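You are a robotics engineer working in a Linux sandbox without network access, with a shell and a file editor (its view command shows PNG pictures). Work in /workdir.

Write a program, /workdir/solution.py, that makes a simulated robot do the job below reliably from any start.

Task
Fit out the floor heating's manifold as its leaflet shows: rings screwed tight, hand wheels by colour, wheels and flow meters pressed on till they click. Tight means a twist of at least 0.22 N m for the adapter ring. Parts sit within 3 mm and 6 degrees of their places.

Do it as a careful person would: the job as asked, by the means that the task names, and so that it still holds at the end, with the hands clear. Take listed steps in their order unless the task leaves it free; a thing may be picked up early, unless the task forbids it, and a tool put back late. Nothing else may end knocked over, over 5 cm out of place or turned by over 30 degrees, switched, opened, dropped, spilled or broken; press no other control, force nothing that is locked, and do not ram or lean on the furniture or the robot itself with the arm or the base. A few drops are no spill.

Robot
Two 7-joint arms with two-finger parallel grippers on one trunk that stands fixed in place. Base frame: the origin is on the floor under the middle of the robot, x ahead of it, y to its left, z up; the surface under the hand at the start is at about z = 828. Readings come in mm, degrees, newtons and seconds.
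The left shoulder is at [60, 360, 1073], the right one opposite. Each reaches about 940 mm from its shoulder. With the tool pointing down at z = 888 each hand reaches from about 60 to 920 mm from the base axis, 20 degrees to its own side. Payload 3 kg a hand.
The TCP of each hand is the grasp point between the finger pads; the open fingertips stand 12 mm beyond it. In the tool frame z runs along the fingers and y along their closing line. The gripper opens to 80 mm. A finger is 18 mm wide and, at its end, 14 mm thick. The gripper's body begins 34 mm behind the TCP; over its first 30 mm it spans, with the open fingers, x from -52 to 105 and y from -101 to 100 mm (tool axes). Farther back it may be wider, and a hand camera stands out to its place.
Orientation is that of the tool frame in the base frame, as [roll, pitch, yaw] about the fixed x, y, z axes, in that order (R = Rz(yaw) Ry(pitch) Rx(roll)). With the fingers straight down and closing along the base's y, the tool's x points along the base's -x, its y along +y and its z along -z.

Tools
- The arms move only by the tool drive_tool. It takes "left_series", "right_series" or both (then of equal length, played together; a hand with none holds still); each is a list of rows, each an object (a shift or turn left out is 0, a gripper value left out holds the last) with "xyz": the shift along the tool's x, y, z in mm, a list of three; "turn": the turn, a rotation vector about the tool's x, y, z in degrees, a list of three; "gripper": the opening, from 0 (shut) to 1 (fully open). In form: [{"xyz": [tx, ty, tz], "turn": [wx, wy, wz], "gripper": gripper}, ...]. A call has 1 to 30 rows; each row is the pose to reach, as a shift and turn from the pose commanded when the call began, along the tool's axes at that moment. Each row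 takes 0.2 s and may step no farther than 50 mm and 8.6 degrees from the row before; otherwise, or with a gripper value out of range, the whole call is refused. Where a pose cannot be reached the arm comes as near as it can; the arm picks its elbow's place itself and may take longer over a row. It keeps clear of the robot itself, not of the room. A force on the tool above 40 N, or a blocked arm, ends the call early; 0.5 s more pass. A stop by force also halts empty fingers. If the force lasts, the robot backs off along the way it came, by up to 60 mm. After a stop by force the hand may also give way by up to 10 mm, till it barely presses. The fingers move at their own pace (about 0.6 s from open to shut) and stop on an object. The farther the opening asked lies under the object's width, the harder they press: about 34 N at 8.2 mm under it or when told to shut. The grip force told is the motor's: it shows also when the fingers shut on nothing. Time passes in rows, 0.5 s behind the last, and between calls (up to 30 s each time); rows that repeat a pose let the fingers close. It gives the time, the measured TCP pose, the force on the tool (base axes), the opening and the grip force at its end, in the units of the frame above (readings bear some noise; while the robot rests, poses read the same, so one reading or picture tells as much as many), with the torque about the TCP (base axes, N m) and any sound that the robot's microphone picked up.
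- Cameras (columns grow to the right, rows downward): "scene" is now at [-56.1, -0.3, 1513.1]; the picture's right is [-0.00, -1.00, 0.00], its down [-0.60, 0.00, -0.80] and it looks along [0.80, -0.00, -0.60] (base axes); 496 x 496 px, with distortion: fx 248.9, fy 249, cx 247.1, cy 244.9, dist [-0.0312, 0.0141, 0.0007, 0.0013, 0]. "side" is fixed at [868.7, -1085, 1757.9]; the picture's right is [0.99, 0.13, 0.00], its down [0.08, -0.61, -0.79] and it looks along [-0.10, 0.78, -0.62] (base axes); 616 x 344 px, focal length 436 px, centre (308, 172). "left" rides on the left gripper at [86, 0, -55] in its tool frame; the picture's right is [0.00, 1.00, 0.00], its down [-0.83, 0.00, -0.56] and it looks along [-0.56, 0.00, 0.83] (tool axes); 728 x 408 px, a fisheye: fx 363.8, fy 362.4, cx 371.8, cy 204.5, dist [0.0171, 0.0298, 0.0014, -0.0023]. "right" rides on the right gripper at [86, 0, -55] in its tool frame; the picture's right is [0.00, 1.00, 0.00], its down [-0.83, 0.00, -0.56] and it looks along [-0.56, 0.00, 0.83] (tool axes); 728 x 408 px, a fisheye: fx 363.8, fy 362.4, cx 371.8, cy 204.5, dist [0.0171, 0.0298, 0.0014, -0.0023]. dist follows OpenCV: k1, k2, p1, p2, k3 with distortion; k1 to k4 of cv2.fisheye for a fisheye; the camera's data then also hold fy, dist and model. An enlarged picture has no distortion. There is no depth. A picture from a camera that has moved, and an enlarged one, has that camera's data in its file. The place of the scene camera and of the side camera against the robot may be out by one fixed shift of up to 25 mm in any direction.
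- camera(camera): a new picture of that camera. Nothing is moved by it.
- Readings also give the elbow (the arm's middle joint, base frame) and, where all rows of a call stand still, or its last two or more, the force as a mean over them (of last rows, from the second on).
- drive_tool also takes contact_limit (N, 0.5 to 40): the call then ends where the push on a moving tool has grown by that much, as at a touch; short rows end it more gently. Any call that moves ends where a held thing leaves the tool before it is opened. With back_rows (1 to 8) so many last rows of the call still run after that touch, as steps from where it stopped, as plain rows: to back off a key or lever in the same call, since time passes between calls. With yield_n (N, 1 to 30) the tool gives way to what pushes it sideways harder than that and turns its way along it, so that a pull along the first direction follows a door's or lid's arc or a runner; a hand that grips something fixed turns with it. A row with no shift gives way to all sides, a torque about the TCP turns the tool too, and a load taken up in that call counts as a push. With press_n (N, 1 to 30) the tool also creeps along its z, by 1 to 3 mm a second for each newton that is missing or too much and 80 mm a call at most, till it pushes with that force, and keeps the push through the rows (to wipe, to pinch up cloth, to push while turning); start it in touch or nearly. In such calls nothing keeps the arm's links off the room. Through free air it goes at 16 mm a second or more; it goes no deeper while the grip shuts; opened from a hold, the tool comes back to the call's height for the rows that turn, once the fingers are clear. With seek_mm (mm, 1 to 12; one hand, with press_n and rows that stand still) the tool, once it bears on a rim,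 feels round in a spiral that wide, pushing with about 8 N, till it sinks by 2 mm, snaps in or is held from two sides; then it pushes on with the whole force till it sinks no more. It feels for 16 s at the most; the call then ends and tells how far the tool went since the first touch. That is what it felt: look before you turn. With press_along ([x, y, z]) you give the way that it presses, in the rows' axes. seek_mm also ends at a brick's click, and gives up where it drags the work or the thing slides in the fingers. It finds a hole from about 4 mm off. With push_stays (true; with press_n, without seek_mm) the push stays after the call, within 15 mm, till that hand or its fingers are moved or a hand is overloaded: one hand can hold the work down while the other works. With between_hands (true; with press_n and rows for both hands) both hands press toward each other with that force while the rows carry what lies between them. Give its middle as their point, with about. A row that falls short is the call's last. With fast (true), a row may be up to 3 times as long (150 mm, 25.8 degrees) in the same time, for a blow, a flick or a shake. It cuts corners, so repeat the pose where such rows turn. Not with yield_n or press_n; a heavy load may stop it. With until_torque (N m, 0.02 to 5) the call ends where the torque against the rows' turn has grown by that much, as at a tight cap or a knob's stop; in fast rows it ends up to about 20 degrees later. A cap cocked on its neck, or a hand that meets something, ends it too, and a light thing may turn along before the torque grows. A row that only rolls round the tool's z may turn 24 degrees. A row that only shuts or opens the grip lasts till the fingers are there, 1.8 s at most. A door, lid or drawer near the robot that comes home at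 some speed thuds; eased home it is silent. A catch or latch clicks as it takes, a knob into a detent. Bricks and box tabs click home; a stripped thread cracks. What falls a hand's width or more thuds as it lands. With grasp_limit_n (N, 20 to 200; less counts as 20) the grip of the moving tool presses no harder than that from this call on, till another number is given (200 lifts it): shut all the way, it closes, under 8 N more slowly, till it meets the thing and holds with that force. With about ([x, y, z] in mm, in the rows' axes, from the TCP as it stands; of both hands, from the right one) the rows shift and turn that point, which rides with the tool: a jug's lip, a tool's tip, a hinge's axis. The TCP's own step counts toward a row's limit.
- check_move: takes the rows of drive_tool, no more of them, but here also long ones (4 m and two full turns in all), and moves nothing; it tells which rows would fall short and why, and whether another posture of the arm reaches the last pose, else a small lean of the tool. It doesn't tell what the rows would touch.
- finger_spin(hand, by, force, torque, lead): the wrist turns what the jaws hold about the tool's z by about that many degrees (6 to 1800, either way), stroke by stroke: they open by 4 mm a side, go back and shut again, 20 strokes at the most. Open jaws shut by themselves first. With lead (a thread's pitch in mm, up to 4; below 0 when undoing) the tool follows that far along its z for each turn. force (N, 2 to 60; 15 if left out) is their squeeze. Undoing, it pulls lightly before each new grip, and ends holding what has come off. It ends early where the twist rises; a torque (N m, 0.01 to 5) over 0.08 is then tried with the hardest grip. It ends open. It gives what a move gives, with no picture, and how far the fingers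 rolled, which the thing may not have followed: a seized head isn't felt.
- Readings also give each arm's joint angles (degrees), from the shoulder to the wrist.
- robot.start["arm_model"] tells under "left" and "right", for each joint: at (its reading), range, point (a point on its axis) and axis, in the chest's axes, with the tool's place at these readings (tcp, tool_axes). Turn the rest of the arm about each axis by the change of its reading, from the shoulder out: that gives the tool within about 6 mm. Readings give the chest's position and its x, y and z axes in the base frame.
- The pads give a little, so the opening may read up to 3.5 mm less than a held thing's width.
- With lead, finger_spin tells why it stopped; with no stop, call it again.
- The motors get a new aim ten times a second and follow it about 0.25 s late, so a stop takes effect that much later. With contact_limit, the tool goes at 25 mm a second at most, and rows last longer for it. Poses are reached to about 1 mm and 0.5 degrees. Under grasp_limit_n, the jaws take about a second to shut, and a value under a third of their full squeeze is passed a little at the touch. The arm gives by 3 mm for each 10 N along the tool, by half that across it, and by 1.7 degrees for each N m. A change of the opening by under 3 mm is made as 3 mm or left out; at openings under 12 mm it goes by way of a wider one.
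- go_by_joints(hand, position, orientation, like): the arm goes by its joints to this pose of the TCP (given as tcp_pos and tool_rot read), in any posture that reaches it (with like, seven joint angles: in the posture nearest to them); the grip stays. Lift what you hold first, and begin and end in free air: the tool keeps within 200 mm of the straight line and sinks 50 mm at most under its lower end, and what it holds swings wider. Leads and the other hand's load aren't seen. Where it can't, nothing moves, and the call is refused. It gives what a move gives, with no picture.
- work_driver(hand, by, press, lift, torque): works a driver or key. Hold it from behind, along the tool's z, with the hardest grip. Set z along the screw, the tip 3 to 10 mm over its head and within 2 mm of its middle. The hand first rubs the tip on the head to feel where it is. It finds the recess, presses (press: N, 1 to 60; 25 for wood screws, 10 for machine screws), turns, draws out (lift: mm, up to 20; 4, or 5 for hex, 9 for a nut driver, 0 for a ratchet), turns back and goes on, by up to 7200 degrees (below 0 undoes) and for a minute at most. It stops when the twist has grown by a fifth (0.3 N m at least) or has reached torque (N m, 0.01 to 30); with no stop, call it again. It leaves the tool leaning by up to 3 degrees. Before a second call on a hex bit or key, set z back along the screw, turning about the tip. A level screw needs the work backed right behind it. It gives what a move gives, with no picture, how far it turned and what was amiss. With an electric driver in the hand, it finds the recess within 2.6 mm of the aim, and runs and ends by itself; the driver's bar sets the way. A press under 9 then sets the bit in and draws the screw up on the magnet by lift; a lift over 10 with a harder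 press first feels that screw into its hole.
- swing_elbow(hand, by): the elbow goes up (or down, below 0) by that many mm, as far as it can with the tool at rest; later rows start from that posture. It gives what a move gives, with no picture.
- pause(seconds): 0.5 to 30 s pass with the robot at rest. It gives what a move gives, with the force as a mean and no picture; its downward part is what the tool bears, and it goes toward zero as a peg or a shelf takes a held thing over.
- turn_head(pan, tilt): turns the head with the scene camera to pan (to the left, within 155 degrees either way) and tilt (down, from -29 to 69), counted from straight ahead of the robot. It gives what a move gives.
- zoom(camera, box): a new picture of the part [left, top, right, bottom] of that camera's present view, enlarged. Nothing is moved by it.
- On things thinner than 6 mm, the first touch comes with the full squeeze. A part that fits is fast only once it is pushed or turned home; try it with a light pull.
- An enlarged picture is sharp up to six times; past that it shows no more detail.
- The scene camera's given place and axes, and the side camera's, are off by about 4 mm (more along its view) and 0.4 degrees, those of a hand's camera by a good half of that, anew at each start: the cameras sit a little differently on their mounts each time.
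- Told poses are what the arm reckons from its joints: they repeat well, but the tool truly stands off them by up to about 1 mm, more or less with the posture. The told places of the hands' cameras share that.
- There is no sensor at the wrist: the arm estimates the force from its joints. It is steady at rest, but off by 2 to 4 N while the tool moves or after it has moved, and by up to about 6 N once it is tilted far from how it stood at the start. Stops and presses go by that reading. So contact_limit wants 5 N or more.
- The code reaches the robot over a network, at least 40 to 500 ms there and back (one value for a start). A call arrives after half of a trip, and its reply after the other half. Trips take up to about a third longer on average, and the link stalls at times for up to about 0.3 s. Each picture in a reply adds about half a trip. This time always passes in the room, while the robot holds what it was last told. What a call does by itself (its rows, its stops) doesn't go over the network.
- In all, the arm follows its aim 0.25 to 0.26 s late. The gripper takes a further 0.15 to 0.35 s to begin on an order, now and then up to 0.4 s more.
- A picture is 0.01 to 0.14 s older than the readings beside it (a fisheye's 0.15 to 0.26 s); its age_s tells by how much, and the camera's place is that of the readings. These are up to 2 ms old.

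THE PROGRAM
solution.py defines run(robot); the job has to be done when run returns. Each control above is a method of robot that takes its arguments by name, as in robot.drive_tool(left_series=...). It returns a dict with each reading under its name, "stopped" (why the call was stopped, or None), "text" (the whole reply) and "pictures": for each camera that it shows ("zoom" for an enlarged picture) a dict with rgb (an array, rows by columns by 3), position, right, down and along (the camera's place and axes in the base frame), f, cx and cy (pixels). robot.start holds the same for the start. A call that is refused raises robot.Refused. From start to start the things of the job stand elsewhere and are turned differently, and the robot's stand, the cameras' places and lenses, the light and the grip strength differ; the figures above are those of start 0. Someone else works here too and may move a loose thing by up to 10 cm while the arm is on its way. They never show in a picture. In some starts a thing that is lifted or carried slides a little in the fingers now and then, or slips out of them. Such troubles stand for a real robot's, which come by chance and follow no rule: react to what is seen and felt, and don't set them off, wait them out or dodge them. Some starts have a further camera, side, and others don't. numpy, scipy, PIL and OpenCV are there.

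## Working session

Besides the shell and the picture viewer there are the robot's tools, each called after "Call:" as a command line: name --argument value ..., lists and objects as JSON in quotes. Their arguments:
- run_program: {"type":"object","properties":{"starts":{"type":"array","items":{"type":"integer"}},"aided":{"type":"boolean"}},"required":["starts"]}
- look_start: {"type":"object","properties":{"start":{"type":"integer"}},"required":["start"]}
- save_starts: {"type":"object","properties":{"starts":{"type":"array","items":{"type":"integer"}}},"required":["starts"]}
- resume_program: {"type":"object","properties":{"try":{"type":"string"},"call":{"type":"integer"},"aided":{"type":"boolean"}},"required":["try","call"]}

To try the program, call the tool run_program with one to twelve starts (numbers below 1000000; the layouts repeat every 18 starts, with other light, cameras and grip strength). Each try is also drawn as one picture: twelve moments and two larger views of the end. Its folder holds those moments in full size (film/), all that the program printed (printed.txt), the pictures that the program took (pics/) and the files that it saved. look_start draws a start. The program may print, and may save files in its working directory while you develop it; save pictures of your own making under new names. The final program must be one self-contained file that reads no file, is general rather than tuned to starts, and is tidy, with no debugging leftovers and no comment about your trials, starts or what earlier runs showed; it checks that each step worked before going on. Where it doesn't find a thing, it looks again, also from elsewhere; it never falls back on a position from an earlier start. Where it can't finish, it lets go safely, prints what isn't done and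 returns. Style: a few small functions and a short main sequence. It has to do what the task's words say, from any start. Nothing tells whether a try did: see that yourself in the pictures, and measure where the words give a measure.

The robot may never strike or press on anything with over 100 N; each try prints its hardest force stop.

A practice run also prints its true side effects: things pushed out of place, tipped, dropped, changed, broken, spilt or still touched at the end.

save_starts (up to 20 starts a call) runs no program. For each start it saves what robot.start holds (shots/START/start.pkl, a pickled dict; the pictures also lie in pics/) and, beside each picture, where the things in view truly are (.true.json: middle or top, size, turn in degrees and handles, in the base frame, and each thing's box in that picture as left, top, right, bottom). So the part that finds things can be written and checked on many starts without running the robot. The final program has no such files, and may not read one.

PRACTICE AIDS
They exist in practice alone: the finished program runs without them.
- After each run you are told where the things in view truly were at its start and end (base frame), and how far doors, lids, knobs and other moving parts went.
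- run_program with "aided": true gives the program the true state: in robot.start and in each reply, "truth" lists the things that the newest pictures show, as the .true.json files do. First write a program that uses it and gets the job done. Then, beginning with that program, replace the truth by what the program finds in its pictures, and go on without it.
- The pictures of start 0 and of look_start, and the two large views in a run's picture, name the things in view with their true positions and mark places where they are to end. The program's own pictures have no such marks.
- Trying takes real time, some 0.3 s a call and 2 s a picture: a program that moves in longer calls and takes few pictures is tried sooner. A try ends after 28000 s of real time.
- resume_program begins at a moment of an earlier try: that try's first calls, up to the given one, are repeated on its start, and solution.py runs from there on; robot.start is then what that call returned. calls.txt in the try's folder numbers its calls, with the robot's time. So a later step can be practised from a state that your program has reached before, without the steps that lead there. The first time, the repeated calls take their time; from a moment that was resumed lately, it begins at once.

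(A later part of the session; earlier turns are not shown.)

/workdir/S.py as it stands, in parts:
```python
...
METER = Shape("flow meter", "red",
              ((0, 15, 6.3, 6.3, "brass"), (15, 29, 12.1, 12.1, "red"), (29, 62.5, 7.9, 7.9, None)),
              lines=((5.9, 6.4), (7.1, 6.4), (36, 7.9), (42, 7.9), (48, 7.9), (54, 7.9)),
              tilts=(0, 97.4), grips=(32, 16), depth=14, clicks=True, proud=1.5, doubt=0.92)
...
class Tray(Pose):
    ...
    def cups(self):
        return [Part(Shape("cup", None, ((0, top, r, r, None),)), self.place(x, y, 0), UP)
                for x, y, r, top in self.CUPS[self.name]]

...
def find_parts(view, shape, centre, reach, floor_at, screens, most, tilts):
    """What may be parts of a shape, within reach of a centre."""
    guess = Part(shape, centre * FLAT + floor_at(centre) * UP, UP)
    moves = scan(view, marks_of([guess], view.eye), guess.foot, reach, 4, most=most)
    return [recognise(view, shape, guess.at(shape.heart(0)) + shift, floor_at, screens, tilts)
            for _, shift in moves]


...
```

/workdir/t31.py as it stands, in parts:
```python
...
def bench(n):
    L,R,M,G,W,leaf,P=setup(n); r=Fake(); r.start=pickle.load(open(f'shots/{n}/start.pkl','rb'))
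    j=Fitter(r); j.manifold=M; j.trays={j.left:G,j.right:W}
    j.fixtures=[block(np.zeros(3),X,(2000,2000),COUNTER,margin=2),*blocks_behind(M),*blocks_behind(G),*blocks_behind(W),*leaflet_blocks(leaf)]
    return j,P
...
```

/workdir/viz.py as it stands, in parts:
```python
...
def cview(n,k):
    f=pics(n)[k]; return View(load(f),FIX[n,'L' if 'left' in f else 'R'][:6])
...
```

```bash
cd /workdir; cat t31.py; cat t30.py; cat t34.py; cat log.py
```

```text
from t16 import *
def bench(n):
    L,R,M,G,W,leaf,P=setup(n); r=Fake(); r.start=pickle.load(open(f'shots/{n}/start.pkl','rb'))
    j=Fitter(r); j.manifold=M; j.trays={j.left:G,j.right:W}
    j.fixtures=[block(np.zeros(3),X,(2000,2000),COUNTER,margin=2),*blocks_behind(M),*blocks_behind(G),*blocks_behind(W),*leaflet_blocks(leaf)]
    return j,P
if __name__=='__main__':
  for n in map(int,sys.argv[1:]):
    j,P=bench(n); line=f'{n}'; t=time.time()
    for arm,k in ((j.left,2),(j.right,3)):
        j.note_parts(arm,cview(n,k),j.supplies[arm],j.trays[arm].origin,(112,140))
        for sh in j.supplies[arm]:
            K=j.known(arm,sh); line+=f' {sh.name[:3]}'
            for p in P[sh]:
                q=min(K,key=lambda q:np.linalg.norm(q.middle-p.middle)); e=np.linalg.norm(q.middle-p.middle)
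                line+=f" {q.score:.2f}{'L' if q.tilt>30 else ''}"+(f'(!{e:.0f})' if e>2 or q.axis@p.axis<.98 else '')
    print(line,round(time.time()-t),flush=True)
from viz import *
import sys
A=pickle.load(open('lying_all.pkl','rb')); ims=[]; res=[]; t0=time.time(); false=[]
for d in A:
    if d['kind']!=sys.argv[1]: continue
    v=View(d['pic'],d['fix']); T=Tray(*d['tray'],name='green tray')
    fl=lambda p: COUNTER+4*T.holds(p)
    F=find_parts(v,INSERT,T.origin,(112,140),fl,T.cups(),6,INSERT.tilts) if d['kind']=='far' else find_parts(v,INSERT,d['point'],(20,20),fl,T.cups(),2,INSERT.tilts+Bench.PROPPED)
    used=set()
    for c,t,b in d['lab']:
        if not T.holds(c) or (d['kind']=='near' and np.linalg.norm(c-d['point'])>3): continue
        p=min(F,key=lambda p:np.linalg.norm(p.middle-c)-10*p.score); used|={id(q) for q in F if np.linalg.norm(q.middle-c)<22}
        if t>20 and b is None: continue
        ax=turn(UP,b or 0)@turn(Y,t)@UP; e=np.linalg.norm(p.middle-c); a=np.linalg.norm(swing(ax,p.axis))
        ok=e<4 and a<12; res.append((t,ok,p.score))
        if not ok: ims.append(overlay(v,[p],c,40,200,txt=f"{d['n']}/{d['i']} t{t} b{b or 0:.0f}\ne{e:.1f} a{a:.0f} s{p.score:.2f} t{p.tilt:.0f}"))
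    if d['kind']=='far': false+=[p.score for p in F if id(p) not in used and T.holds(p.middle)]
res=np.array(res)
for nm,m in (('stand',res[:,0]<5),('lying',res[:,0]>70),('lean',(res[:,0]>=5)&(res[:,0]<=70))):
    r=res[m]; print(nm,len(r),'ok',r[:,1].sum(),'scores ok',np.sort(r[r[:,1]>0,2])[:6],np.median(r[:,2]).round(2),'bad',np.sort(r[r[:,1]==0,2]))
print('false',np.sort(false)[::-1][:8],'t',time.time()-t0)
if ims: sheet(ims[:40],8,f'pics/z{sys.argv[1]}.png')
from viz import *
import re
SH={s.name:s for s in (INSERT,RING,METER,*WHEELS.values())}
res={}; ims=[]
def score(v,M,sh,st):
    seat=M.seat(sh,st); seat=replace(seat,foot=seat.at(0 if sh.clicks else sh.proud))
    return fit_part(v,seat,[1.5*X,1.5*Y],screens=M.parts())
for R in ('022_start2','022_start7','025_start22','028_start26','028_start32','025_start20'):
    L=open(f'runs/{R}/log.txt').read().split('\n'); cks=sorted(int(f.split('_')[-1][:-4]) for f in glob.glob(f'runs/{R}/ck_*'))
    for i,l in enumerate(L):
        if '] fit ' in l: name,st=re.search(r'fit (.*) (\d)$',l).groups(); st=int(st)
        if 'view_manifold' in l:
            a=re.search(r'<\[(.*)\] y(\S+)',l); o=np.array(a[1].split(),float); yaw=float(a[2])
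        if 'see/confirm' in l:
            k=int(l[1:5]); c=pickle.load(open(f'runs/{R}/ck_{max(x for x in cks if x<k)}.pkl','rb'))
            M=Manifold(o,turn(UP,yaw),fitted=tuple((SH[n],s) for n,s in c['fitted'])); sh=SH[name]
            try: v,h=hview(R,k,80)
            except KeyError: continue
            p=score(v,M,sh,st); key=name.split()[-1]
            res.setdefault((key,1),[]).append(p.score)
            if sh is INSERT: ims.append(overlay(v,[p],p.middle,30,160,txt=f'{R[4:]} {k}\n{p.score:.2f}'))
            M=replace(M,fitted=M.fitted+((sh,st),))
            for s2 in range(4):
                if not any(s==s2 and x.name.split()[-1]==key for x,s in M.fitted):
                    res.setdefault((key,0),[]).append(score(v,M,sh,s2).score)
for k in sorted(res): print(k,np.sort(res[k]))
sheet(ims,10)
# ---- dev logging
import time as _t, traceback as _tb, pickle as _pk, os as _os, sys as _sys, json as _js
np.set_printoptions(precision=1, suppress=True, linewidth=200)
_LOG = open("log.txt", "w"); _S = dict(n=0, clock=0, depth=0)
def _log(*a): print(f"[{_S['n']:4d} {_S['clock']:4.0f}]" + "  " * _S['depth'], *a, file=_LOG, flush=True)
def _d(x):
    if isinstance(x, Option): return f"<opt {x.cost:.1f} at {x.pose.origin} h{x.pose.heading:.0f} lean{x.pose.lean:.0f} span{x.span:.0f}+{x.slack:.0f}>"
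    if isinstance(x, Part): return f"<{x.shape.name} {x.foot} t{x.tilt:.0f} b{bearing(x.axis):.0f} s{x.score:.2f}>"
    if isinstance(x, Pose): return f"<{x.origin} y{bearing(x.axes[:,0]):.1f} s{x.score:.2f}>"
    if isinstance(x, Arm): return x.side
    if isinstance(x, Shape): return x.name
    if isinstance(x, View): return "view"
    if isinstance(x, (list, tuple)): return "[" + " ".join(map(_d, x[:6])) + "]"
    if isinstance(x, float): return f"{x:.2f}"
    return str(x)[:60]
def _wrap(cls, name, after=None, before=True):
    if not hasattr(cls, name): return
    f = getattr(cls, name)
    def g(self, *a, **k):
        if before: _log(name, *map(_d, a)); _S['depth'] += 1
        try: r = f(self, *a, **k)
        except Trouble as e:
            if not getattr(e, 'told', 0): e.told = 1; _log("TROUBLE", e, _S.get('last', '').replace('\n', ' | ') if 'get there' in str(e) else ''); print("TROUBLE", _S['n'], name, str(e)[:150])
            raise
        finally: _S['depth'] -= before
        if after: _log(" =" if before else name, after(self, r, *a))
        return r
    g.__name__ = name
    setattr(cls, name, g)
for _n in "fit pick nudge lay_down put_in screw_tight bring_near".split(): _wrap(Fitter, _n)
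_wrap(Arm, "press_home", lambda s, r: f"{s.pose.origin} F{s.force}", False)
for _n in "fetch confirm get_bearings".split(): _wrap(Fitter, _n, None, False)
_wrap(Arm, "get_clear", None, False)
_wrap(Bench, "view_manifold", lambda s, r, *a: _d(s.manifold), False)
_wrap(Bench, "search", lambda s, r, *a: _d(r), False)
_wrap(Bench, "calibrate", lambda s, r, a: f"{a.fix}", False)
_wrap(Bench, "survey", lambda s, r, a, sh: " ".join(f"{p.shape.name[:3]}{p.foot[:2].round()}t{p.tilt:.0f}:{p.score:.2f}" for p in s.loose[a]), False)
_wrap(Bench, "inspect", lambda s, r, a, ps: " ".join(_d(p) for p in s.loose[a] if ps and p.shape is ps[0].shape and p not in ps), False)
_wrap(Arm, "feel_to", lambda s, r, g, *a: f"{r} miss {s.pose.origin - g.origin} F{s.force}", False)
_wrap(Arm, "set_jaws", lambda s, r, *a: f"{float(a[0]):.0f} w{s.width} F{s.force}", False)
_fit_part, _choose, _persist = fit_part, Bench.choose, Fitter.persist
def fit_part(view, part, *a, **k):
    r = _fit_part(view, part, *a, **k)
    who = _sys._getframe(1).f_code.co_name
    if who == "refit_part": who = _sys._getframe(2).f_code.co_name
    if who in ("pick", "confirm", "check_aim"): _log(f"see/{who} d{r.middle - part.middle} turn {np.linalg.norm(swing(part.axis, r.axis)):.1f} s{r.score:.2f}")
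    return r
_refit_held = refit_held
def refit_held(view, part, y):
    r = _refit_held(view, part, y)
    _log(f"see/held d{r.middle - part.middle} foot{r.foot - part.foot} turn {swing(part.axis, r.axis) @ y:.1f} s{r.score:.2f}")
    return r
def _ch(s, arm, o, purpose):
    r = _choose(s, arm, o, purpose)
    if purpose != "look": _log("choose", purpose, _d(r))
    return r
Bench.choose = _ch
_free_way = free_way
def free_way(arm, goal, blocks):
    try: return _free_way(arm, goal, blocks)
    except Trouble:
        _pk.dump((arm.side, arm.joints, arm.pose.origin, arm.pose.axes, arm.width, goal.origin, goal.axes, blocks), open(f"way_{_S['n']}.pkl", "wb")); raise
_SHAPES = {s.name: s for s in (INSERT, RING, METER, *WHEELS.values())}
def _save(job):
    m = job.manifold; st = lambda p: (p.origin, p.axes)
    plain = {k: v for k, v in vars(job).items() if k not in ('left', 'right', 'arms', 'manifold', 'trays', 'loose', 'supplies', 'strays')}
    _pk.dump(dict(step=_S['step'], n=_S['n'], plain=plain, m=st(m), fitted=[(s.name, k) for s, k in m.fitted], start=_S['start'],
                  trays={a.side: (*st(t), t.name) for a, t in job.trays.items()}, fix={a.side: a.fix for a in job.arms}), open(f"ck_{_S['n']}.pkl", "wb"))
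def _load(job, c):
    vars(job).update(c['plain'])
    job.manifold = Manifold(*c['m'], fitted=tuple((_SHAPES[n], k) for n, k in c['fitted']))
    for a in job.arms:
        a.fix = c['fix'][a.side]; o, ax, col = c['trays'][a.side]; job.trays[a] = Tray(o, ax, name=col)
def _per(job, step, *a):
    if _sys._getframe(1).f_code.co_name != 'run': return _persist(job, step, *a)
    _S['step'] = _S.get('step', 0) + 1; c = _S.get('ck')
    if c and _S['step'] == 1: _load(job, c)
    if c and _S['step'] <= c['step']: return
    if _S['step'] > _S.get('until', 99): raise SystemExit
    _persist(job, step, *a); _save(job); _log("-- done step", _S['step'])
Fitter.persist = _per
class _Robot:
    def __init__(s, r): s._r = r; s.start = _S['start']; s.start.update({k: v for k, v in r.start.items() if k != 'pictures'}); s.Refused = r.Refused
    def __getattr__(s, name):
        def call(**k):
            r = getattr(s._r, name)(**k); _S['n'] += 1; _S['clock'] = r.get('clock', _S['clock'])
            h = k.get('hand') or ('left' if 'left_series' in k else 'right')
            extra = [l for l in r['text'].split('\n') if not l.startswith(('left_', 'right_', 'chest', 'head pan', 'clock', 'left joints', 'right joints', 'stopped', 'stops so'))]
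            odd = r['stopped'] and 'contact_limit' not in k
            _S['last'] = r['text']
            who = {_sys._getframe(i).f_code.co_name for i in (3, 4, 5)}
            if name != 'camera' and (extra or odd or name == 'go_by_joints' or 'seek_mm' in k or 'press_home' in who or ('bring_near' in who and ('shift' in who or 'feel_to' in who)) or 'until_torque' in k):
                _log("*", name, r[h + '_tcp_pos'], r[h + '_tool_rot'], 'F', r[h + '_force'], 'M', r[h + '_moment'], 'w', r[h + '_width'], 'g', r[h + '_grip_force'], 'q4', r[h + '_joint angles'][3], (r['stopped'] or '')[-130:], extra)
            return r
        return call
_run = run
def run(robot):
    t = _t.time(); _S['start'] = {k: v for k, v in robot.start.items() if k != 'pictures'}
    opt = _js.load(open('/workdir/opt.json'))
    _S['until'] = opt.get('until', 99)
    if robot.start['clock'] > 0:
        _S['ck'] = c = _pk.load(open('/workdir/runs/' + opt['ck'], 'rb')); _S['start'] = dict(c['start']); _S['n'] = c['n']
    try: _run(_Robot(robot))
    except SystemExit: pass
    except Exception: _log(_tb.format_exc()); print("CRASH", _tb.format_exc()[-400:])
    print("real", round(_t.time() - t), "cpu", round(_t.process_time()), "sim", _S['clock'])
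```

```bash
cd /workdir && ls; ls runs 2>/dev/null | tail -20; cat viz.py; cat t33.py; cat t17.py; cat ed.py; cat build.py
```

```text
S.py
__pycache__
build.py
cstat.py
data
dev.py
e1.py
e2.py
e3.py
e4.py
ed.py
exp.py
fix.pkl
fix2.pkl
held.pkl
held_all.pkl
held_res0.pkl
held_res1.pkl
kin.py
lg.py
log.py
log.txt
lying_all.pkl
mont.py
mot.py
o1.txt
o17a.txt
o17b.txt
o2.txt
o33a.txt
o33b.txt
obs.pkl
opt.json
pics
plane.py
res_insert.pkl
res_meter.pkl
res_ring.pkl
res_wheel.pkl
runs
sel.py
shots
solution.py
src
src_bak_035
start0
t1.py
t10.py
t11.py
t12.py
t13.py
t14.py
t15.py
t16.py
t17.py
t18.py
t19.py
t2.py
t20.py
t21.py
t22.py
t23.py
t24.py
t25.py
t26.py
t27.py
t28.py
t29.py
t3.py
t30.py
t31.py
t32.py
t33.py
t34.py
t35.py
t36.py
t37.py
t38.py
t39.py
t4.py
t40.py
t41.py
t42.py
t43.py
t44.py
t45.py
t46.py
t5.py
t6.py
t7.py
t8.py
t9.py
tab.py
top.py
trays.pkl
viz.py
028_start26
028_start32
029_start1
029_start10
029_start11
029_start15
029_start5
029_start7
030_start38
030_start44
031_start44
032_start31
032_start35
033_start49
033_start62
034_start62
035_start63
035_start66
035_start68
035_start70
import build; build.build('S.py')
from S import *
from dev import load
import S as _S
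class View(_S.View):
    def __init__(s,p,fix=np.zeros(3)): super().__init__(p); s.mount(fix)
    def mount(s,fix):
        fix=np.r_[fix,0,0,0]; axes=np.array([s.picture[k] for k in ('right','down','along')],float)
        s.eye=np.asarray(s.picture['position'],float)+fix[:3]@axes; s.axes=rotation(fix[3:6])@axes
from sel import pics
import json,time
from PIL import Image
def truth(n): return json.load(open(f'/workdir/data/{n}/truth.json'))
def overlay(view,things,centre=None,half=60,size=300,gain=True,txt=''):
    im=view.rgb.copy()
    if centre is None: u0,v0,k=0,0,size/728; W,H=size,int(408*k)
    else:
        u,v=view.pixels(np.array(centre,float)); r=half*view.picture['f']/np.linalg.norm(centre-view.eye); k=size/(2*r); u0,v0=u-r,v-r; W=H=size
    im=cv2.warpAffine(im,np.array([[k,0,-k*u0],[0,k,-k*v0]]),(W,H),flags=cv2.INTER_CUBIC)
    im=(np.clip(im,0,1)**(.7 if gain else 1)*255).astype(np.uint8)
    for t in things:
        P=outline(t,view.eye)[:,:3] if isinstance(t,Part) else t
        for a,b in (view.pixels(P)-[u0,v0])*k:
            if 0<=a<W and 0<=b<H: cv2.circle(im,(int(a*16),int(b*16)),12,(0,255,255),-1,cv2.LINE_AA,4)
    for i,l in enumerate(txt.split('\n')): cv2.putText(im,l,(3,12+12*i),0,.4,(255,255,0))
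    return im
def sheet(ims,cols,out='/workdir/pics/z.png'):
    h,w=max(i.shape[0] for i in ims),max(i.shape[1] for i in ims)
    W=np.zeros((h*((len(ims)+cols-1)//cols),w*cols,3),np.uint8)
    for k,i in enumerate(ims): W[k//cols*h:k//cols*h+i.shape[0],k%cols*w:k%cols*w+i.shape[1]]=i
    Image.fromarray(W).save(out)
np.set_printoptions(precision=2,suppress=True,linewidth=170)
import pickle
FIX=pickle.load(open('/workdir/fix.pkl','rb'))
def cview(n,k):
    f=pics(n)[k]; return View(load(f),FIX[n,'L' if 'left' in f else 'R'][:6])
import glob
def picmap(run):
    calls=[int(l.split()[0]) for l in open(f'/workdir/runs/{run}/calls.txt') if 'camera' in l]
    fs=sorted([f for f in glob.glob(f'/workdir/runs/{run}/pics/*.png') if not f.split('/')[-1].startswith('000')],key=lambda f:int(f.split('/')[-1].split('_')[0]))
    return dict(zip(calls[::-1],fs[::-1]))
def crops(run,calls,box=(250,130,500,330),cols=4,w=400,gamma=1):
    m=picmap(run); ims=[]
    for c in calls:
        im=Image.open(m[c]).convert('RGB').crop(box); im=np.array(im.resize((w,int(w*im.height/im.width)),Image.BICUBIC))
        im=((im/255)**gamma*255).astype(np.uint8)
        cv2.putText(im,str(c),(3,14),0,.5,(255,255,0)); ims.append(im)
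    sheet(ims,cols)
def ckfix(run):
    f=sorted(glob.glob(f'/workdir/runs/{run}/ck_*.pkl'))[0]; return pickle.load(open(f,'rb'))
def rview(run,call,_c={}):
    if run not in _c: _c[run]=(picmap(run),ckfix(run))
    m,c=_c[run]; f=m[call]; return View(load(f),c['fix']['left' if 'left' in f else 'right'])
def hand_of(view):
    p=view.picture; cam=np.array([p['right'],p['down'],p['along']],float).T
    mount=np.array([[0,1,0],[-0.829,0,-0.559],[-0.559,0,0.829]]).T
    ax=Rotation.from_matrix(cam@mount.T).as_matrix(); return Pose(np.array(p['position'])-ax@[86,0,-55],ax)
def hview(run,call,width):
    v=rview(run,call); h=hand_of(v)
    for sign,o in itertools.product((-1,1),(PAD,FINGER)):
        v.hide(np.array([h.place(x,sign*(width/2+y),z) for x in (-9.5,9.5) for y,z in o]))
    return v,h
from t31 import *
A=pickle.load(open('lying_all.pkl','rb'))
for n in map(int,sys.argv[1:]):
    j,P=bench(n); L=j.left
    for d in A:
        if d['n']!=n or d['i'] not in (1,8): continue
        v=View(d['pic'],d['fix']); j.trays[L]=T=refit_stand(v,Tray(*d['tray'],name='green tray'),9)
        parts=[]
        for c,t,b in d['lab']:
            ax=turn(UP,b or 0)@turn(Y,t+.5*(t>5))@UP; parts.append(Part(INSERT,c-20.5*ax,ax))
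        rings=[Part(RING,np.array(t['centre'])-8*UP,UP) for t in d['truth'] if 'ring' in t['name']]
        j.loose[L]=parts+rings
        for p in parts:
            if p.tilt<20: continue
            t0=time.time()
            g=cheapest(L,j.grasps_for(L,[p],1),j.blocks()); pin=cheapest(L,pinches(p),j.blocks())
            print(n,d['i'],T.local(p.middle).round(),f't{p.tilt:.0f} b{bearing(p.axis):.0f}',desc(g),pin and f'{pin.cost:.1f} span{pin.span:.0f}',round(time.time()-t0,1),flush=True)
            if not(g or pin) or (pin and pin.cost>20):
                class Stop(Exception): pass
                def tr(arm,pose,w): print('   nudge',pose.lean,pose.heading,(pose.place(0,0,12)-HOVER*UP-p.middle).round(),round(time.time()-t0,1)); raise Stop
                j.travel=tr
                try: j.nudge(L,p)
                except Stop: pass
                except Trouble as e: print(e)
from t16 import *
for n in map(int,sys.argv[1:]):
    t=time.time(); L,R,M,G,W,leaf,P=setup(n)
    fix=[block(np.zeros(3),X,(2000,2000),COUNTER,margin=2),*blocks_behind(M),*blocks_behind(G),*blocks_behind(W),*leaflet_blocks(leaf)]
    def room(): return np.array([*fix,*tray_blocks(G),*tray_blocks(W),*manifold_blocks(M),*(b for ps in P.values() for p in ps for b in part_blocks(p))])
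    far=max(np.linalg.norm((s.foot-a.chain.shoulder)*FLAT) for s in M.parts()[:4] for a in (L,R))
    line=f'{n} far{far:.0f} '
    if far>=890:
        os_=[cheapest(a,hooks(M),room()) for a in (L,R)]
        line+='hook '+' '.join(f'{o.cost:.1f}/{o.pose.lean:.0f}' if o else '-' for o in os_)
        M=M.shifted(-42*M.axes[:,0])
    for arm,sh,st in [(L,s,k) for s in (INSERT,RING) for k in (3,2,1,0)]+[(R,w,k) for k,w in enumerate(WHEELS.values())]+[(R,METER,k) for k in range(4)]:
        B=room(); cache={}; opts=[]
        if sh is WHEELS['red']:
            line+=' screw'
            for k in range(4):
                os_=[cheapest(a,ring_grips(a,M.seat(RING,k),B),B) for a in (L,R)]
                line+=' '+','.join(f'{o.cost:.0f}/{o.pose.lean:.0f}' if o else '-' for o in os_)
            line+=' |'
        for p in P[sh]:
            for g in slanted_grasps(p):
                key=tuple(np.round(np.r_[g.held.axis*20,g.held.foot/4]))
                if key not in cache: cache[key]=cheapest(arm,placements(g,M.seat(sh,st)),B)
                if cache[key]: g.cost+=cache[key].cost; g.p=p; opts.append(g)
        g=cheapest(arm,opts,B)
        pin=cheapest(arm,[o for p in P[sh] if p.tilt>30 for o in pinches(p)],B,g.cost-10 if g else TOO_DEAR)
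        if pin: g=pin; line+=' pinch'
        line+=' '+desc(g)
        p=min(P[sh],key=lambda p:np.linalg.norm(p.foot-g.held.carried_by(g.pose).foot)) if g else P[sh][0]
        P[sh].remove(p); M=replace(M,fitted=M.fitted+((sh,st),))
        if st==(0 if arm is L else 3): line+=' |'
    print(line,round(time.time()-t),flush=True)
def sub(p,*pairs):
    p='/workdir/'+p; s=open(p).read()
    for a,b in pairs:
        assert s.count(a)==1,(p,s.count(a),a)
        s=s.replace(a,b)
    open(p,'w').write(s)
def between(p,a,b,new):
    p='/workdir/'+p; s=open(p).read(); i=s.index(a); j=s.index(b,i) if b else len(s)
    open(p,'w').write(s[:i]+new+s[j:])
import glob,sys
def build(out='solution.py',extra=None,upto='9'):
    fs=[f for f in sorted(glob.glob('/workdir/src/[0-9]*.py')) if f.split('/')[-1][0]<=upto]
    s=''.join(open(f).read() for f in fs)
    if extra: s+='\n\n'+open(extra).read()
    open('/workdir/'+out,'w').write(s.rstrip('\n')+'\n')
if __name__=='__main__': build(*sys.argv[1:])
```

```bash
cd /workdir && python3 build.py S.py && (timeout 560 python3 t31.py 0 1 2 3 4 5 6 7 8 > o1.txt 2>&1 & sleep 2; timeout 560 python3 t31.py 9 10 11 12 13 14 15 16 17 > o2.txt 2>&1; wait); cat o1.txt o2.txt; cat t16.py
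```

```text
0 val 1.60 1.57 1.45 1.26 ada 2.05 1.99 1.98 1.95 red 1.93 yel 1.80 gre 1.95 blu 1.82 flo 1.70 1.30L 1.22L 1.22L 3
1 val 1.52 1.49 1.43 1.33 ada 2.02 2.02 1.99 1.91 red 1.87 yel 1.83 gre 1.98 blu 1.96 flo 1.54 1.40L 1.27L 1.20L 2
2 val 1.43 1.39 1.34 1.01 ada 2.08 2.03 1.98 1.98 red 1.93 yel 1.86 gre 1.94 blu 1.93 flo 1.45 1.48 1.48 1.10L 2
3 val 1.52 1.54 1.51 1.21 ada 2.10 2.09 2.07 1.99 red 1.92 yel 1.71 gre 1.96 blu 1.97 flo 1.56 1.40 1.12L 1.07L(!2) 2
4 val 1.66 1.55 1.41 1.29 ada 2.03 2.04 1.97 1.72 red 1.90 yel 1.83 gre 1.99 blu 1.83 flo 1.17L(!3) 1.00L 1.17L 0.98L 3
5 val 1.66 1.79 1.29 1.19 ada 2.14 2.10 2.08 2.04 red 1.84 yel 1.81 gre 1.95 blu 1.86 flo 1.56 1.53 1.35L 1.05L 2
6 val 1.50 1.36 1.41 1.27 ada 2.06 2.02 1.98 1.83 red 1.79 yel 1.78 gre 1.92 blu 1.91 flo 1.60 1.56 1.22L 1.09L 2
7 val 1.59 1.52 1.36 1.39 ada 2.05 2.01 2.00 1.93 red 1.90 yel 1.80 gre 1.96 blu 1.93 flo 1.37 1.45 1.25L 1.28 2
8 val 1.52 1.52 1.42 1.33 ada 1.90 1.82 1.80 1.76 red 1.86 yel 1.87 gre 1.90 blu 1.89 flo 1.43 1.18L 1.10L 1.01L 2
9 val 1.73 1.53 1.49 1.37 ada 2.07 2.06 2.04 1.87 red 1.92 yel 1.83 gre 1.93 blu 1.90 flo 1.51 1.32L 1.24L 1.20L 2
10 val 1.57 1.45 1.31 1.18 ada 2.07 2.05 2.01 1.92 red 1.86 yel 1.80 gre 1.80 blu 1.85 flo 1.52 1.58 1.43 1.10L 2
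11 val 1.52 1.44 1.39 1.15 ada 2.12 2.07 2.05 2.01 red 1.94 yel 1.89 gre 1.85 blu 1.86 flo 1.47(!2) 1.53 1.21 0.96L 2
12 val 1.58 1.44 1.49 1.32 ada 2.01 2.01 1.92 1.89 red 1.95 yel 1.76 gre 1.97 blu 1.91 flo 1.53 1.57 1.27L 1.30 2
13 val 1.64 1.57 1.50 1.37 ada 1.97 1.95 1.92 1.84 red 1.86 yel 1.74 gre 1.90 blu 1.86 flo 1.40 1.37 1.34 0.98L 2
14 val 1.86 1.63 1.38 1.22 ada 2.08 2.04 2.01 1.98 red 1.88 yel 1.80 gre 1.95 blu 1.94 flo 1.51 1.29L 1.29L 1.22L 2
15 val 1.61 1.54 1.52 1.41 ada 2.09 2.04 2.01 1.92 red 1.90 yel 1.84 gre 1.97 blu 1.93 flo 1.49 1.35L 1.19L 1.32L 2
16 val 1.36 1.37 1.38 1.09 ada 2.16 2.10 2.09 2.05 red 1.88 yel 1.82 gre 1.98 blu 1.88 flo 1.61 1.64 1.44 1.16L 2
17 val 1.80 1.42 1.07 1.12 ada 2.07 2.00 1.98 1.82 red 1.91 yel 1.80 gre 1.94 blu 1.95 flo 1.62 1.56 1.46L 1.20L 2
from viz import *
import sys
class Fake: pass
TR=pickle.load(open('trays.pkl','rb'))
RES={}
for k in ('meter','insert','ring','wheel'): RES.update(pickle.load(open(f'res_{k}.pkl','rb')))
def setup(n):
    r=Fake(); r.start=pickle.load(open(f'shots/{n}/start.pkl','rb')); L,R=Arm(r,'left'),Arm(r,'right')
    m=truth(n)[0]; M=Manifold(np.array([*m['centre'][:2],COUNTER]),turn(UP,m['yaw']+90))
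    G,W=(Tray(*TR[n,c],name=c) for c in ('green tray','white tray')); leaf=find_leaflet(cview(n,2),G)
    P={sh:[Part(sh,f,a) for f,a,s in RES[n,sh.name][:1 if 'wheel' in sh.name else 4]] for sh in (INSERT,RING,METER,*WHEELS.values())}
    return L,R,M,G,W,leaf,P
def desc(o):
    if o is None: return 'NONE'
    sl=np.degrees(np.arctan2(*(-o.held.axis[[0,2]])))
    return f"{o.cost:.1f}(h{bearing(-o.pose.axes[:,0]):.0f},s{sl:.0f})"
if __name__=='__main__':
  for n in map(int,sys.argv[1:]):
    t=time.time(); L,R,M,G,W,leaf,P=setup(n); M0=M
    behind=box(M,(135,500),(-200,200),260,12)
    M=M.shifted(-X*min(max(M.origin[0]-710,0),85))
    def room(): return np.array([block(np.zeros(3),X,(2000,2000),COUNTER,margin=2),behind,*tray_blocks(G),*tray_blocks(W),*manifold_blocks(M),*leaflet_blocks(leaf),*(b for ps in P.values() for p in ps for b in part_blocks(p))])
    line=f'{n} '
    for arm,sh,st in [(L,s,k) for s in (INSERT,RING) for k in (3,2,1,0)]+[(R,w,k) for k,w in enumerate(WHEELS.values())]+[(R,METER,k) for k in range(4)]:
        if sh is METER: M=replace(M0,fitted=M.fitted)
        B=room(); cache={}; opts=[]
        for p in P[sh]:
            for g in slanted_grasps(p):
                key=tuple(np.round(np.r_[g.held.axis*20,g.held.foot/4]))
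                if key not in cache: cache[key]=cheapest(arm,placements(g,M.seat(sh,st)),B)
                if cache[key]: g.cost+=cache[key].cost; g.p=p; opts.append(g)
        g=cheapest(arm,opts,B)
        if g is None:
            g=cheapest(arm,[o for p in P[sh] for o in pinches(p)],B); line+=' pinch'
        line+=' '+desc(g)
        p=min(P[sh],key=lambda p:np.linalg.norm(p.foot-g.held.carried_by(g.pose).foot)) if g else P[sh][0]
        P[sh].remove(p); M=replace(M,fitted=M.fitted+((sh,st),))
        if st==(0 if arm is L else 3): line+=' |'
    print(line,round(time.time()-t))
```

```bash
cd /workdir && cat > t47.py <<'E'
from t31 import *
import S
out={}
for mode in ('lines','plain'):
    sh=METER if mode=='lines' else replace(METER,lines=METER.lines[:2])
    tr=[];fa=[];err=[]
    for n in range(18):
        j,P=bench(n); T=j.trays[j.right]; v=cview(n,3)
        F=find_parts(v,sh,T.origin,(112,140),j.floor_at,T.cups(),6,sh.tilts)
        used=set()
        for p in P[METER]:
            q=min(F,key=lambda q:np.linalg.norm(q.middle-p.middle)); used|={id(x) for x in F if np.linalg.norm(x.middle-p.middle)<13}
            tr.append(q.score); err.append(np.linalg.norm(q.middle-p.middle))
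        fa+=[q.score for q in F if id(q) not in used]
    print(mode,'true',np.sort(tr)[:10],'false',np.sort(fa)[::-1][:10],'err',np.sort(err)[::-1][:6])
E
python3 t47.py; python3 t34.py
```

```text
lines true [0.96 0.98 0.98 1.   1.01 1.05 1.07 1.09 1.1  1.1 ] false [0.79 0.79 0.78 0.78 0.77 0.75 0.74 0.74 0.73 0.73] err [2.62 2.15 2.06 1.92 1.63 1.53]
plain true [1.02 1.03 1.07 1.11 1.12 1.13 1.13 1.13 1.14 1.21] false [0.85 0.85 0.83 0.83 0.83 0.82 0.81 0.8  0.79 0.78] err [1.84 1.39 1.3  1.02 1.01 1.01]
('insert', 0) [0.29 0.32 0.34 0.35 0.36 0.36 0.37 0.38 0.38 0.38 0.38 0.38 0.38 0.38 0.39 0.39 0.4  0.41 0.41 0.41 0.41 0.41 0.41 0.42 0.42 0.43 0.44 0.44 0.45 0.45 0.46 0.46 0.46]
('insert', 1) [1.08 1.12 1.12 1.16 1.21 1.22 1.23 1.27 1.29 1.29 1.29 1.3  1.31 1.36 1.4  1.42 1.42 1.45 1.49]
('meter', 0) [0.04 0.07 0.1  0.11 0.12 0.13 0.14 0.17 0.17 0.18 0.18 0.2 ]
('meter', 1) [1.66 1.69 1.7  1.7  1.72 1.76 1.8 ]
('ring', 0) [-0.09 -0.06 -0.05 -0.02 -0.01 -0.01 -0.   -0.    0.    0.01  0.01  0.02  0.02  0.03  0.04  0.07  0.08  0.08]
('ring', 1) [1.49 1.5  1.52 1.53 1.54 1.55 1.55 1.56 1.6  1.6  1.63 1.64]
('wheel', 0) [-0.    0.03  0.03  0.07  0.07  0.08  0.08  0.08  0.08  0.11  0.11  0.12]
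('wheel', 1) [1.53 1.69 1.71 1.75 1.76 1.83 1.86 1.86]
```

```bash
cd /workdir && grep -n "fit red hand wheel\|fit flow meter 0\|fit flow meter 2" runs/035_start66/log.txt runs/035_start68/log.txt; awk '/fit red hand wheel/{f=1} f{print; c++} c>60{exit}' runs/035_start66/log.txt | cut -c1-230
```

```text
runs/035_start66/log.txt:217:[ 439  750] fit red hand wheel 0
runs/035_start66/log.txt:333:[ 589  948] fit flow meter 0
runs/035_start66/log.txt:356:[ 625 1013] fit flow meter 0
runs/035_start66/log.txt:394:[ 665 1067] fit flow meter 2
runs/035_start68/log.txt:235:[ 486  862] fit red hand wheel 0
runs/035_start68/log.txt:358:[ 645 1070] fit flow meter 0
runs/035_start68/log.txt:412:[ 730 1192] fit flow meter 2
[ 439  750] fit red hand wheel 0
[ 441  753]   inspect 
[ 441  753]   survey gre[ 709. -326.]t0:2.03 flo[ 741. -390.]t0:1.71 blu[ 810. -249.]t0:1.92 red[ 730. -259.]t0:1.91 flo[ 708. -444.]t0:1.67 yel[ 813. -322.]t0:1.83 flo[ 764. -449.]t0:1.39 flo[ 846. -443.]t97:1.27
[ 441  753]   pick right <opt 1.4 at [ 729.9 -259.   863.6] h24 lean24 span42+16>
[ 443  757]     see/pick d[-0.9  0.2  0. ] turn 0.0 s1.88
[ 447  763]     feel_to False miss [ 0.3  0.5 -0. ] F[ 0.4 -0.4  0.7]
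[ 451  768]     set_jaws 0 w42.0 F[ 1.6 -0.3  0.5]
[ 452  769]   put_in right 0
[ 452  769]     choose fit the red hand wheel <opt 0.7 at [797.   82.4 939.8] h30 lean24 span42+10>
[ 454  772]     view_manifold <[748.4  -6.8 828. ] y-3.7 s1.42>
[ 454  772]     see/held d[0.6 0.4 0.9] foot[0.5 0.3 0.9] turn 0.2 s0.48
[ 454  772]     choose fit the red hand wheel <opt 0.7 at [795.9  83.  938.8] h30 lean24 span42+10>
[ 458  778]     feel_to False miss [ 0.1  1.  -1. ] F[ 0.6 -1.1  1.2]
[ 462  782]     see/held d[0.3 0.2 0.2] foot[0.3 0.2 0.2] turn 0.0 s0.48
[ 463  783]     feel_to True miss [ 0.4 -0.6  6.9] F[ 0.6 -1.5  1.7]
[ 464  784]   * drive_tool [796.5, 82.5, 938.5] [-179.7, 24.5, -149.7] F [0.2, -3.1, 5.0] M [-0.1, 0.14, 0.09] w 42.0 g 26.8 q4 57.0  []
[ 465  785]   * drive_tool [796.3, 82.5, 938.4] [-179.7, 24.6, -149.7] F [0.8, -3.4, 7.3] M [-0.11, 0.11, 0.13] w 42.0 g 27.6 q4 57.3  []
[ 466  786]   * drive_tool [796.6, 82.6, 938.4] [-179.7, 24.6, -149.7] F [-1.8, -4.9, 9.9] M [-0.05, 0.17, 0.1] w 42.0 g 27.3 q4 57.1  []
[ 467  786]   * drive_tool [796.5, 82.6, 938.3] [-179.7, 24.8, -149.8] F [-1.1, -5.1, 13.5] M [-0.06, 0.17, 0.13] w 42.0 g 27.4 q4 57.4  []
[ 468  787]   * drive_tool [796.6, 82.6, 938.2] [-179.7, 25.0, -149.8] F [-1.7, -5.6, 15.8] M [-0.02, 0.19, 0.14] w 42.0 g 26.9 q4 57.5  []
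[ 469  788]   * drive_tool [796.5, 82.2, 937.2] [-179.7, 25.1, -149.7] F [-4.5, -5.7, 18.4] M [-0.18, 0.08, 0.26] w 42.0 g 27.1 q4 58.0  ['heard: snap']
[ 470  790]   * drive_tool [796.6, 82.3, 937.1] [-179.8, 24.4, -149.7] F [-0.7, -2.7, -1.7] M [-0.08, 0.01, 0.24] w 42.0 g 26.8 q4 57.1  []
[ 470  790]   press_home [796.6  82.3 937.1] F[-0.7 -2.7 -1.7]
[ 472  792]   set_jaws 58 w58.0 F[ 0.1 -0.1  0.4]
[ 475  796]   view_manifold <[748.6  -7.5 828. ] y-3.5 s1.74>
[ 475  796]   see/confirm d[-1.1 -0.1  0. ] turn 0.0 s1.78
[ 475  796] -- done step 15
[ 475  796] fit yellow hand wheel 1
[ 477  800]   inspect 
[ 477  800]   survey gre[ 707. -327.]t0:2.01 flo[ 739. -390.]t0:1.67 flo[ 706. -444.]t0:1.64 yel[ 811. -323.]t0:1.85 blu[ 808. -250.]t0:1.84 flo[ 762. -450.]t0:1.42 flo[ 847. -443.]t97:1.40
[ 477  800]   pick right <opt 1.1 at [ 810.7 -322.9  862.6] h24 lean12 span42+16>
[ 479  803]     see/pick d[0.7 1.3 0. ] turn 0.0 s1.90
[ 483  809]     feel_to False miss [-0.3  0.2 -0.1] F[ 0.2 -0.5  1.4]
[ 487  814]     set_jaws 0 w42.0 F[0.5 0.8 1. ]
[ 488  815]   put_in right 1
[ 488  815]     choose fit the yellow hand wheel <opt 0.9 at [792.4  20.8 938.8] h40 lean12 span42+10>
[ 490  819]     view_manifold <[748.6  -7.7 828. ] y-3.8 s1.31>
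[ 490  819]     see/held d[0.7 0.6 0. ] foot[0.6 0.5 0. ] turn 0.6 s0.56
[ 490  819]     choose fit the yellow hand wheel <opt 0.5 at [791.8  19.7 938.8] h40 lean13 span42+10>
[ 495  826]     feel_to False miss [-0.2  0.3 -0.7] F[0.8 0.8 1.6]
[ 497  827]     see/held d[0.6 0.5 0.3] foot[0.5 0.4 0.3] turn 0.5 s0.48
[ 498  829]     feel_to True miss [-0.1  0.1  6.3] F[ 0.7 -0.8  1.6]
[ 499  830]   * drive_tool [791.8, 19.9, 938.0] [179.8, 12.8, -140.0] F [0.3, -0.9, 3.9] M [0.07, 0.08, 0.2] w 41.9 g 26.9 q4 56.2  []
[ 500  831]   * drive_tool [792.0, 20.0, 938.0] [179.9, 12.9, -140.0] F [-0.6, -1.4, 7.9] M [0.02, 0.11, 0.21] w 41.9 g 27.2 q4 56.2  []
[ 501  832]   * drive_tool [791.9, 19.9, 937.9] [179.9, 13.1, -140.0] F [0.9, -1.3, 10.9] M [0.0, 0.16, 0.17] w 41.9 g 26.3 q4 56.6  []
[ 502  833]   * drive_tool [792.0, 20.0, 937.8] [-179.9, 13.2, -140.0] F [-0.7, -3.1, 15.3] M [0.02, 0.07, 0.11] w 41.9 g 26.5 q4 56.8  []
[ 503  833]   * drive_tool [792.0, 20.0, 937.8] [-179.9, 13.3, -140.0] F [-0.9, -1.2, 17.7] M [0.06, 0.1, 0.13] w 41.9 g 26.8 q4 57.0  []
[ 504  834]   * drive_tool [792.4, 20.2, 937.6] [-179.8, 13.5, -139.9] F [-2.2, -2.0, 21.7] M [0.08, 0.11, 0.13] w 41.9 g 27.3 q4 57.0  []
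[ 505  835]   * drive_tool [792.0, 19.9, 935.7] [-179.8, 13.5, -139.8] F [-4.8, -2.2, 22.1] M [0.08, 0.12, 0.18] w 42.0 g 27.5 q4 57.3  ['heard: snap']
[ 506  837]   * drive_tool [792.0, 19.9, 935.7] [-179.9, 12.6, -139.8] F [0.2, -0.5, -4.2] M [0.07, 0.01, 0.18] w 41.9 g 26.7 q4 56.0  []
[ 506  837]   press_home [792.   19.9 935.7] F[ 0.2 -0.5 -4.2]
[ 508  840]   set_jaws 58 w57.9 F[ 0.6 -0.1  0.9]
[ 511  844]   view_manifold <[748.9  -8.6 828. ] y-3.6 s1.85>
[ 511  844]   see/confirm d[-1.2 -0.1  0. ] turn 0.0 s1.88
[ 511  844] -- done step 16
[ 511  844] fit green hand wheel 2
[ 513  847]   inspect 
[ 513  847]   survey gre[ 708. -326.]t0:2.01 flo[ 740. -390.]t0:1.77 blu[ 808. -249.]t0:1.87 flo[ 707. -444.]t0:1.62 flo[ 763. -450.]t0:1.42 flo[ 848. -443.]t97:1.38
[ 513  847]   pick right <opt 0.4 at [ 707.7 -326.4  862.6] h-0 lean12 span42+16>
[ 515  850]     see/pick d[-0.3 -0.2  0. ] turn 0.0 s1.87
[ 519  856]     feel_to False miss [-0.1 -0.1 -0.4] F[ 0.3 -0.7  1.8]
```

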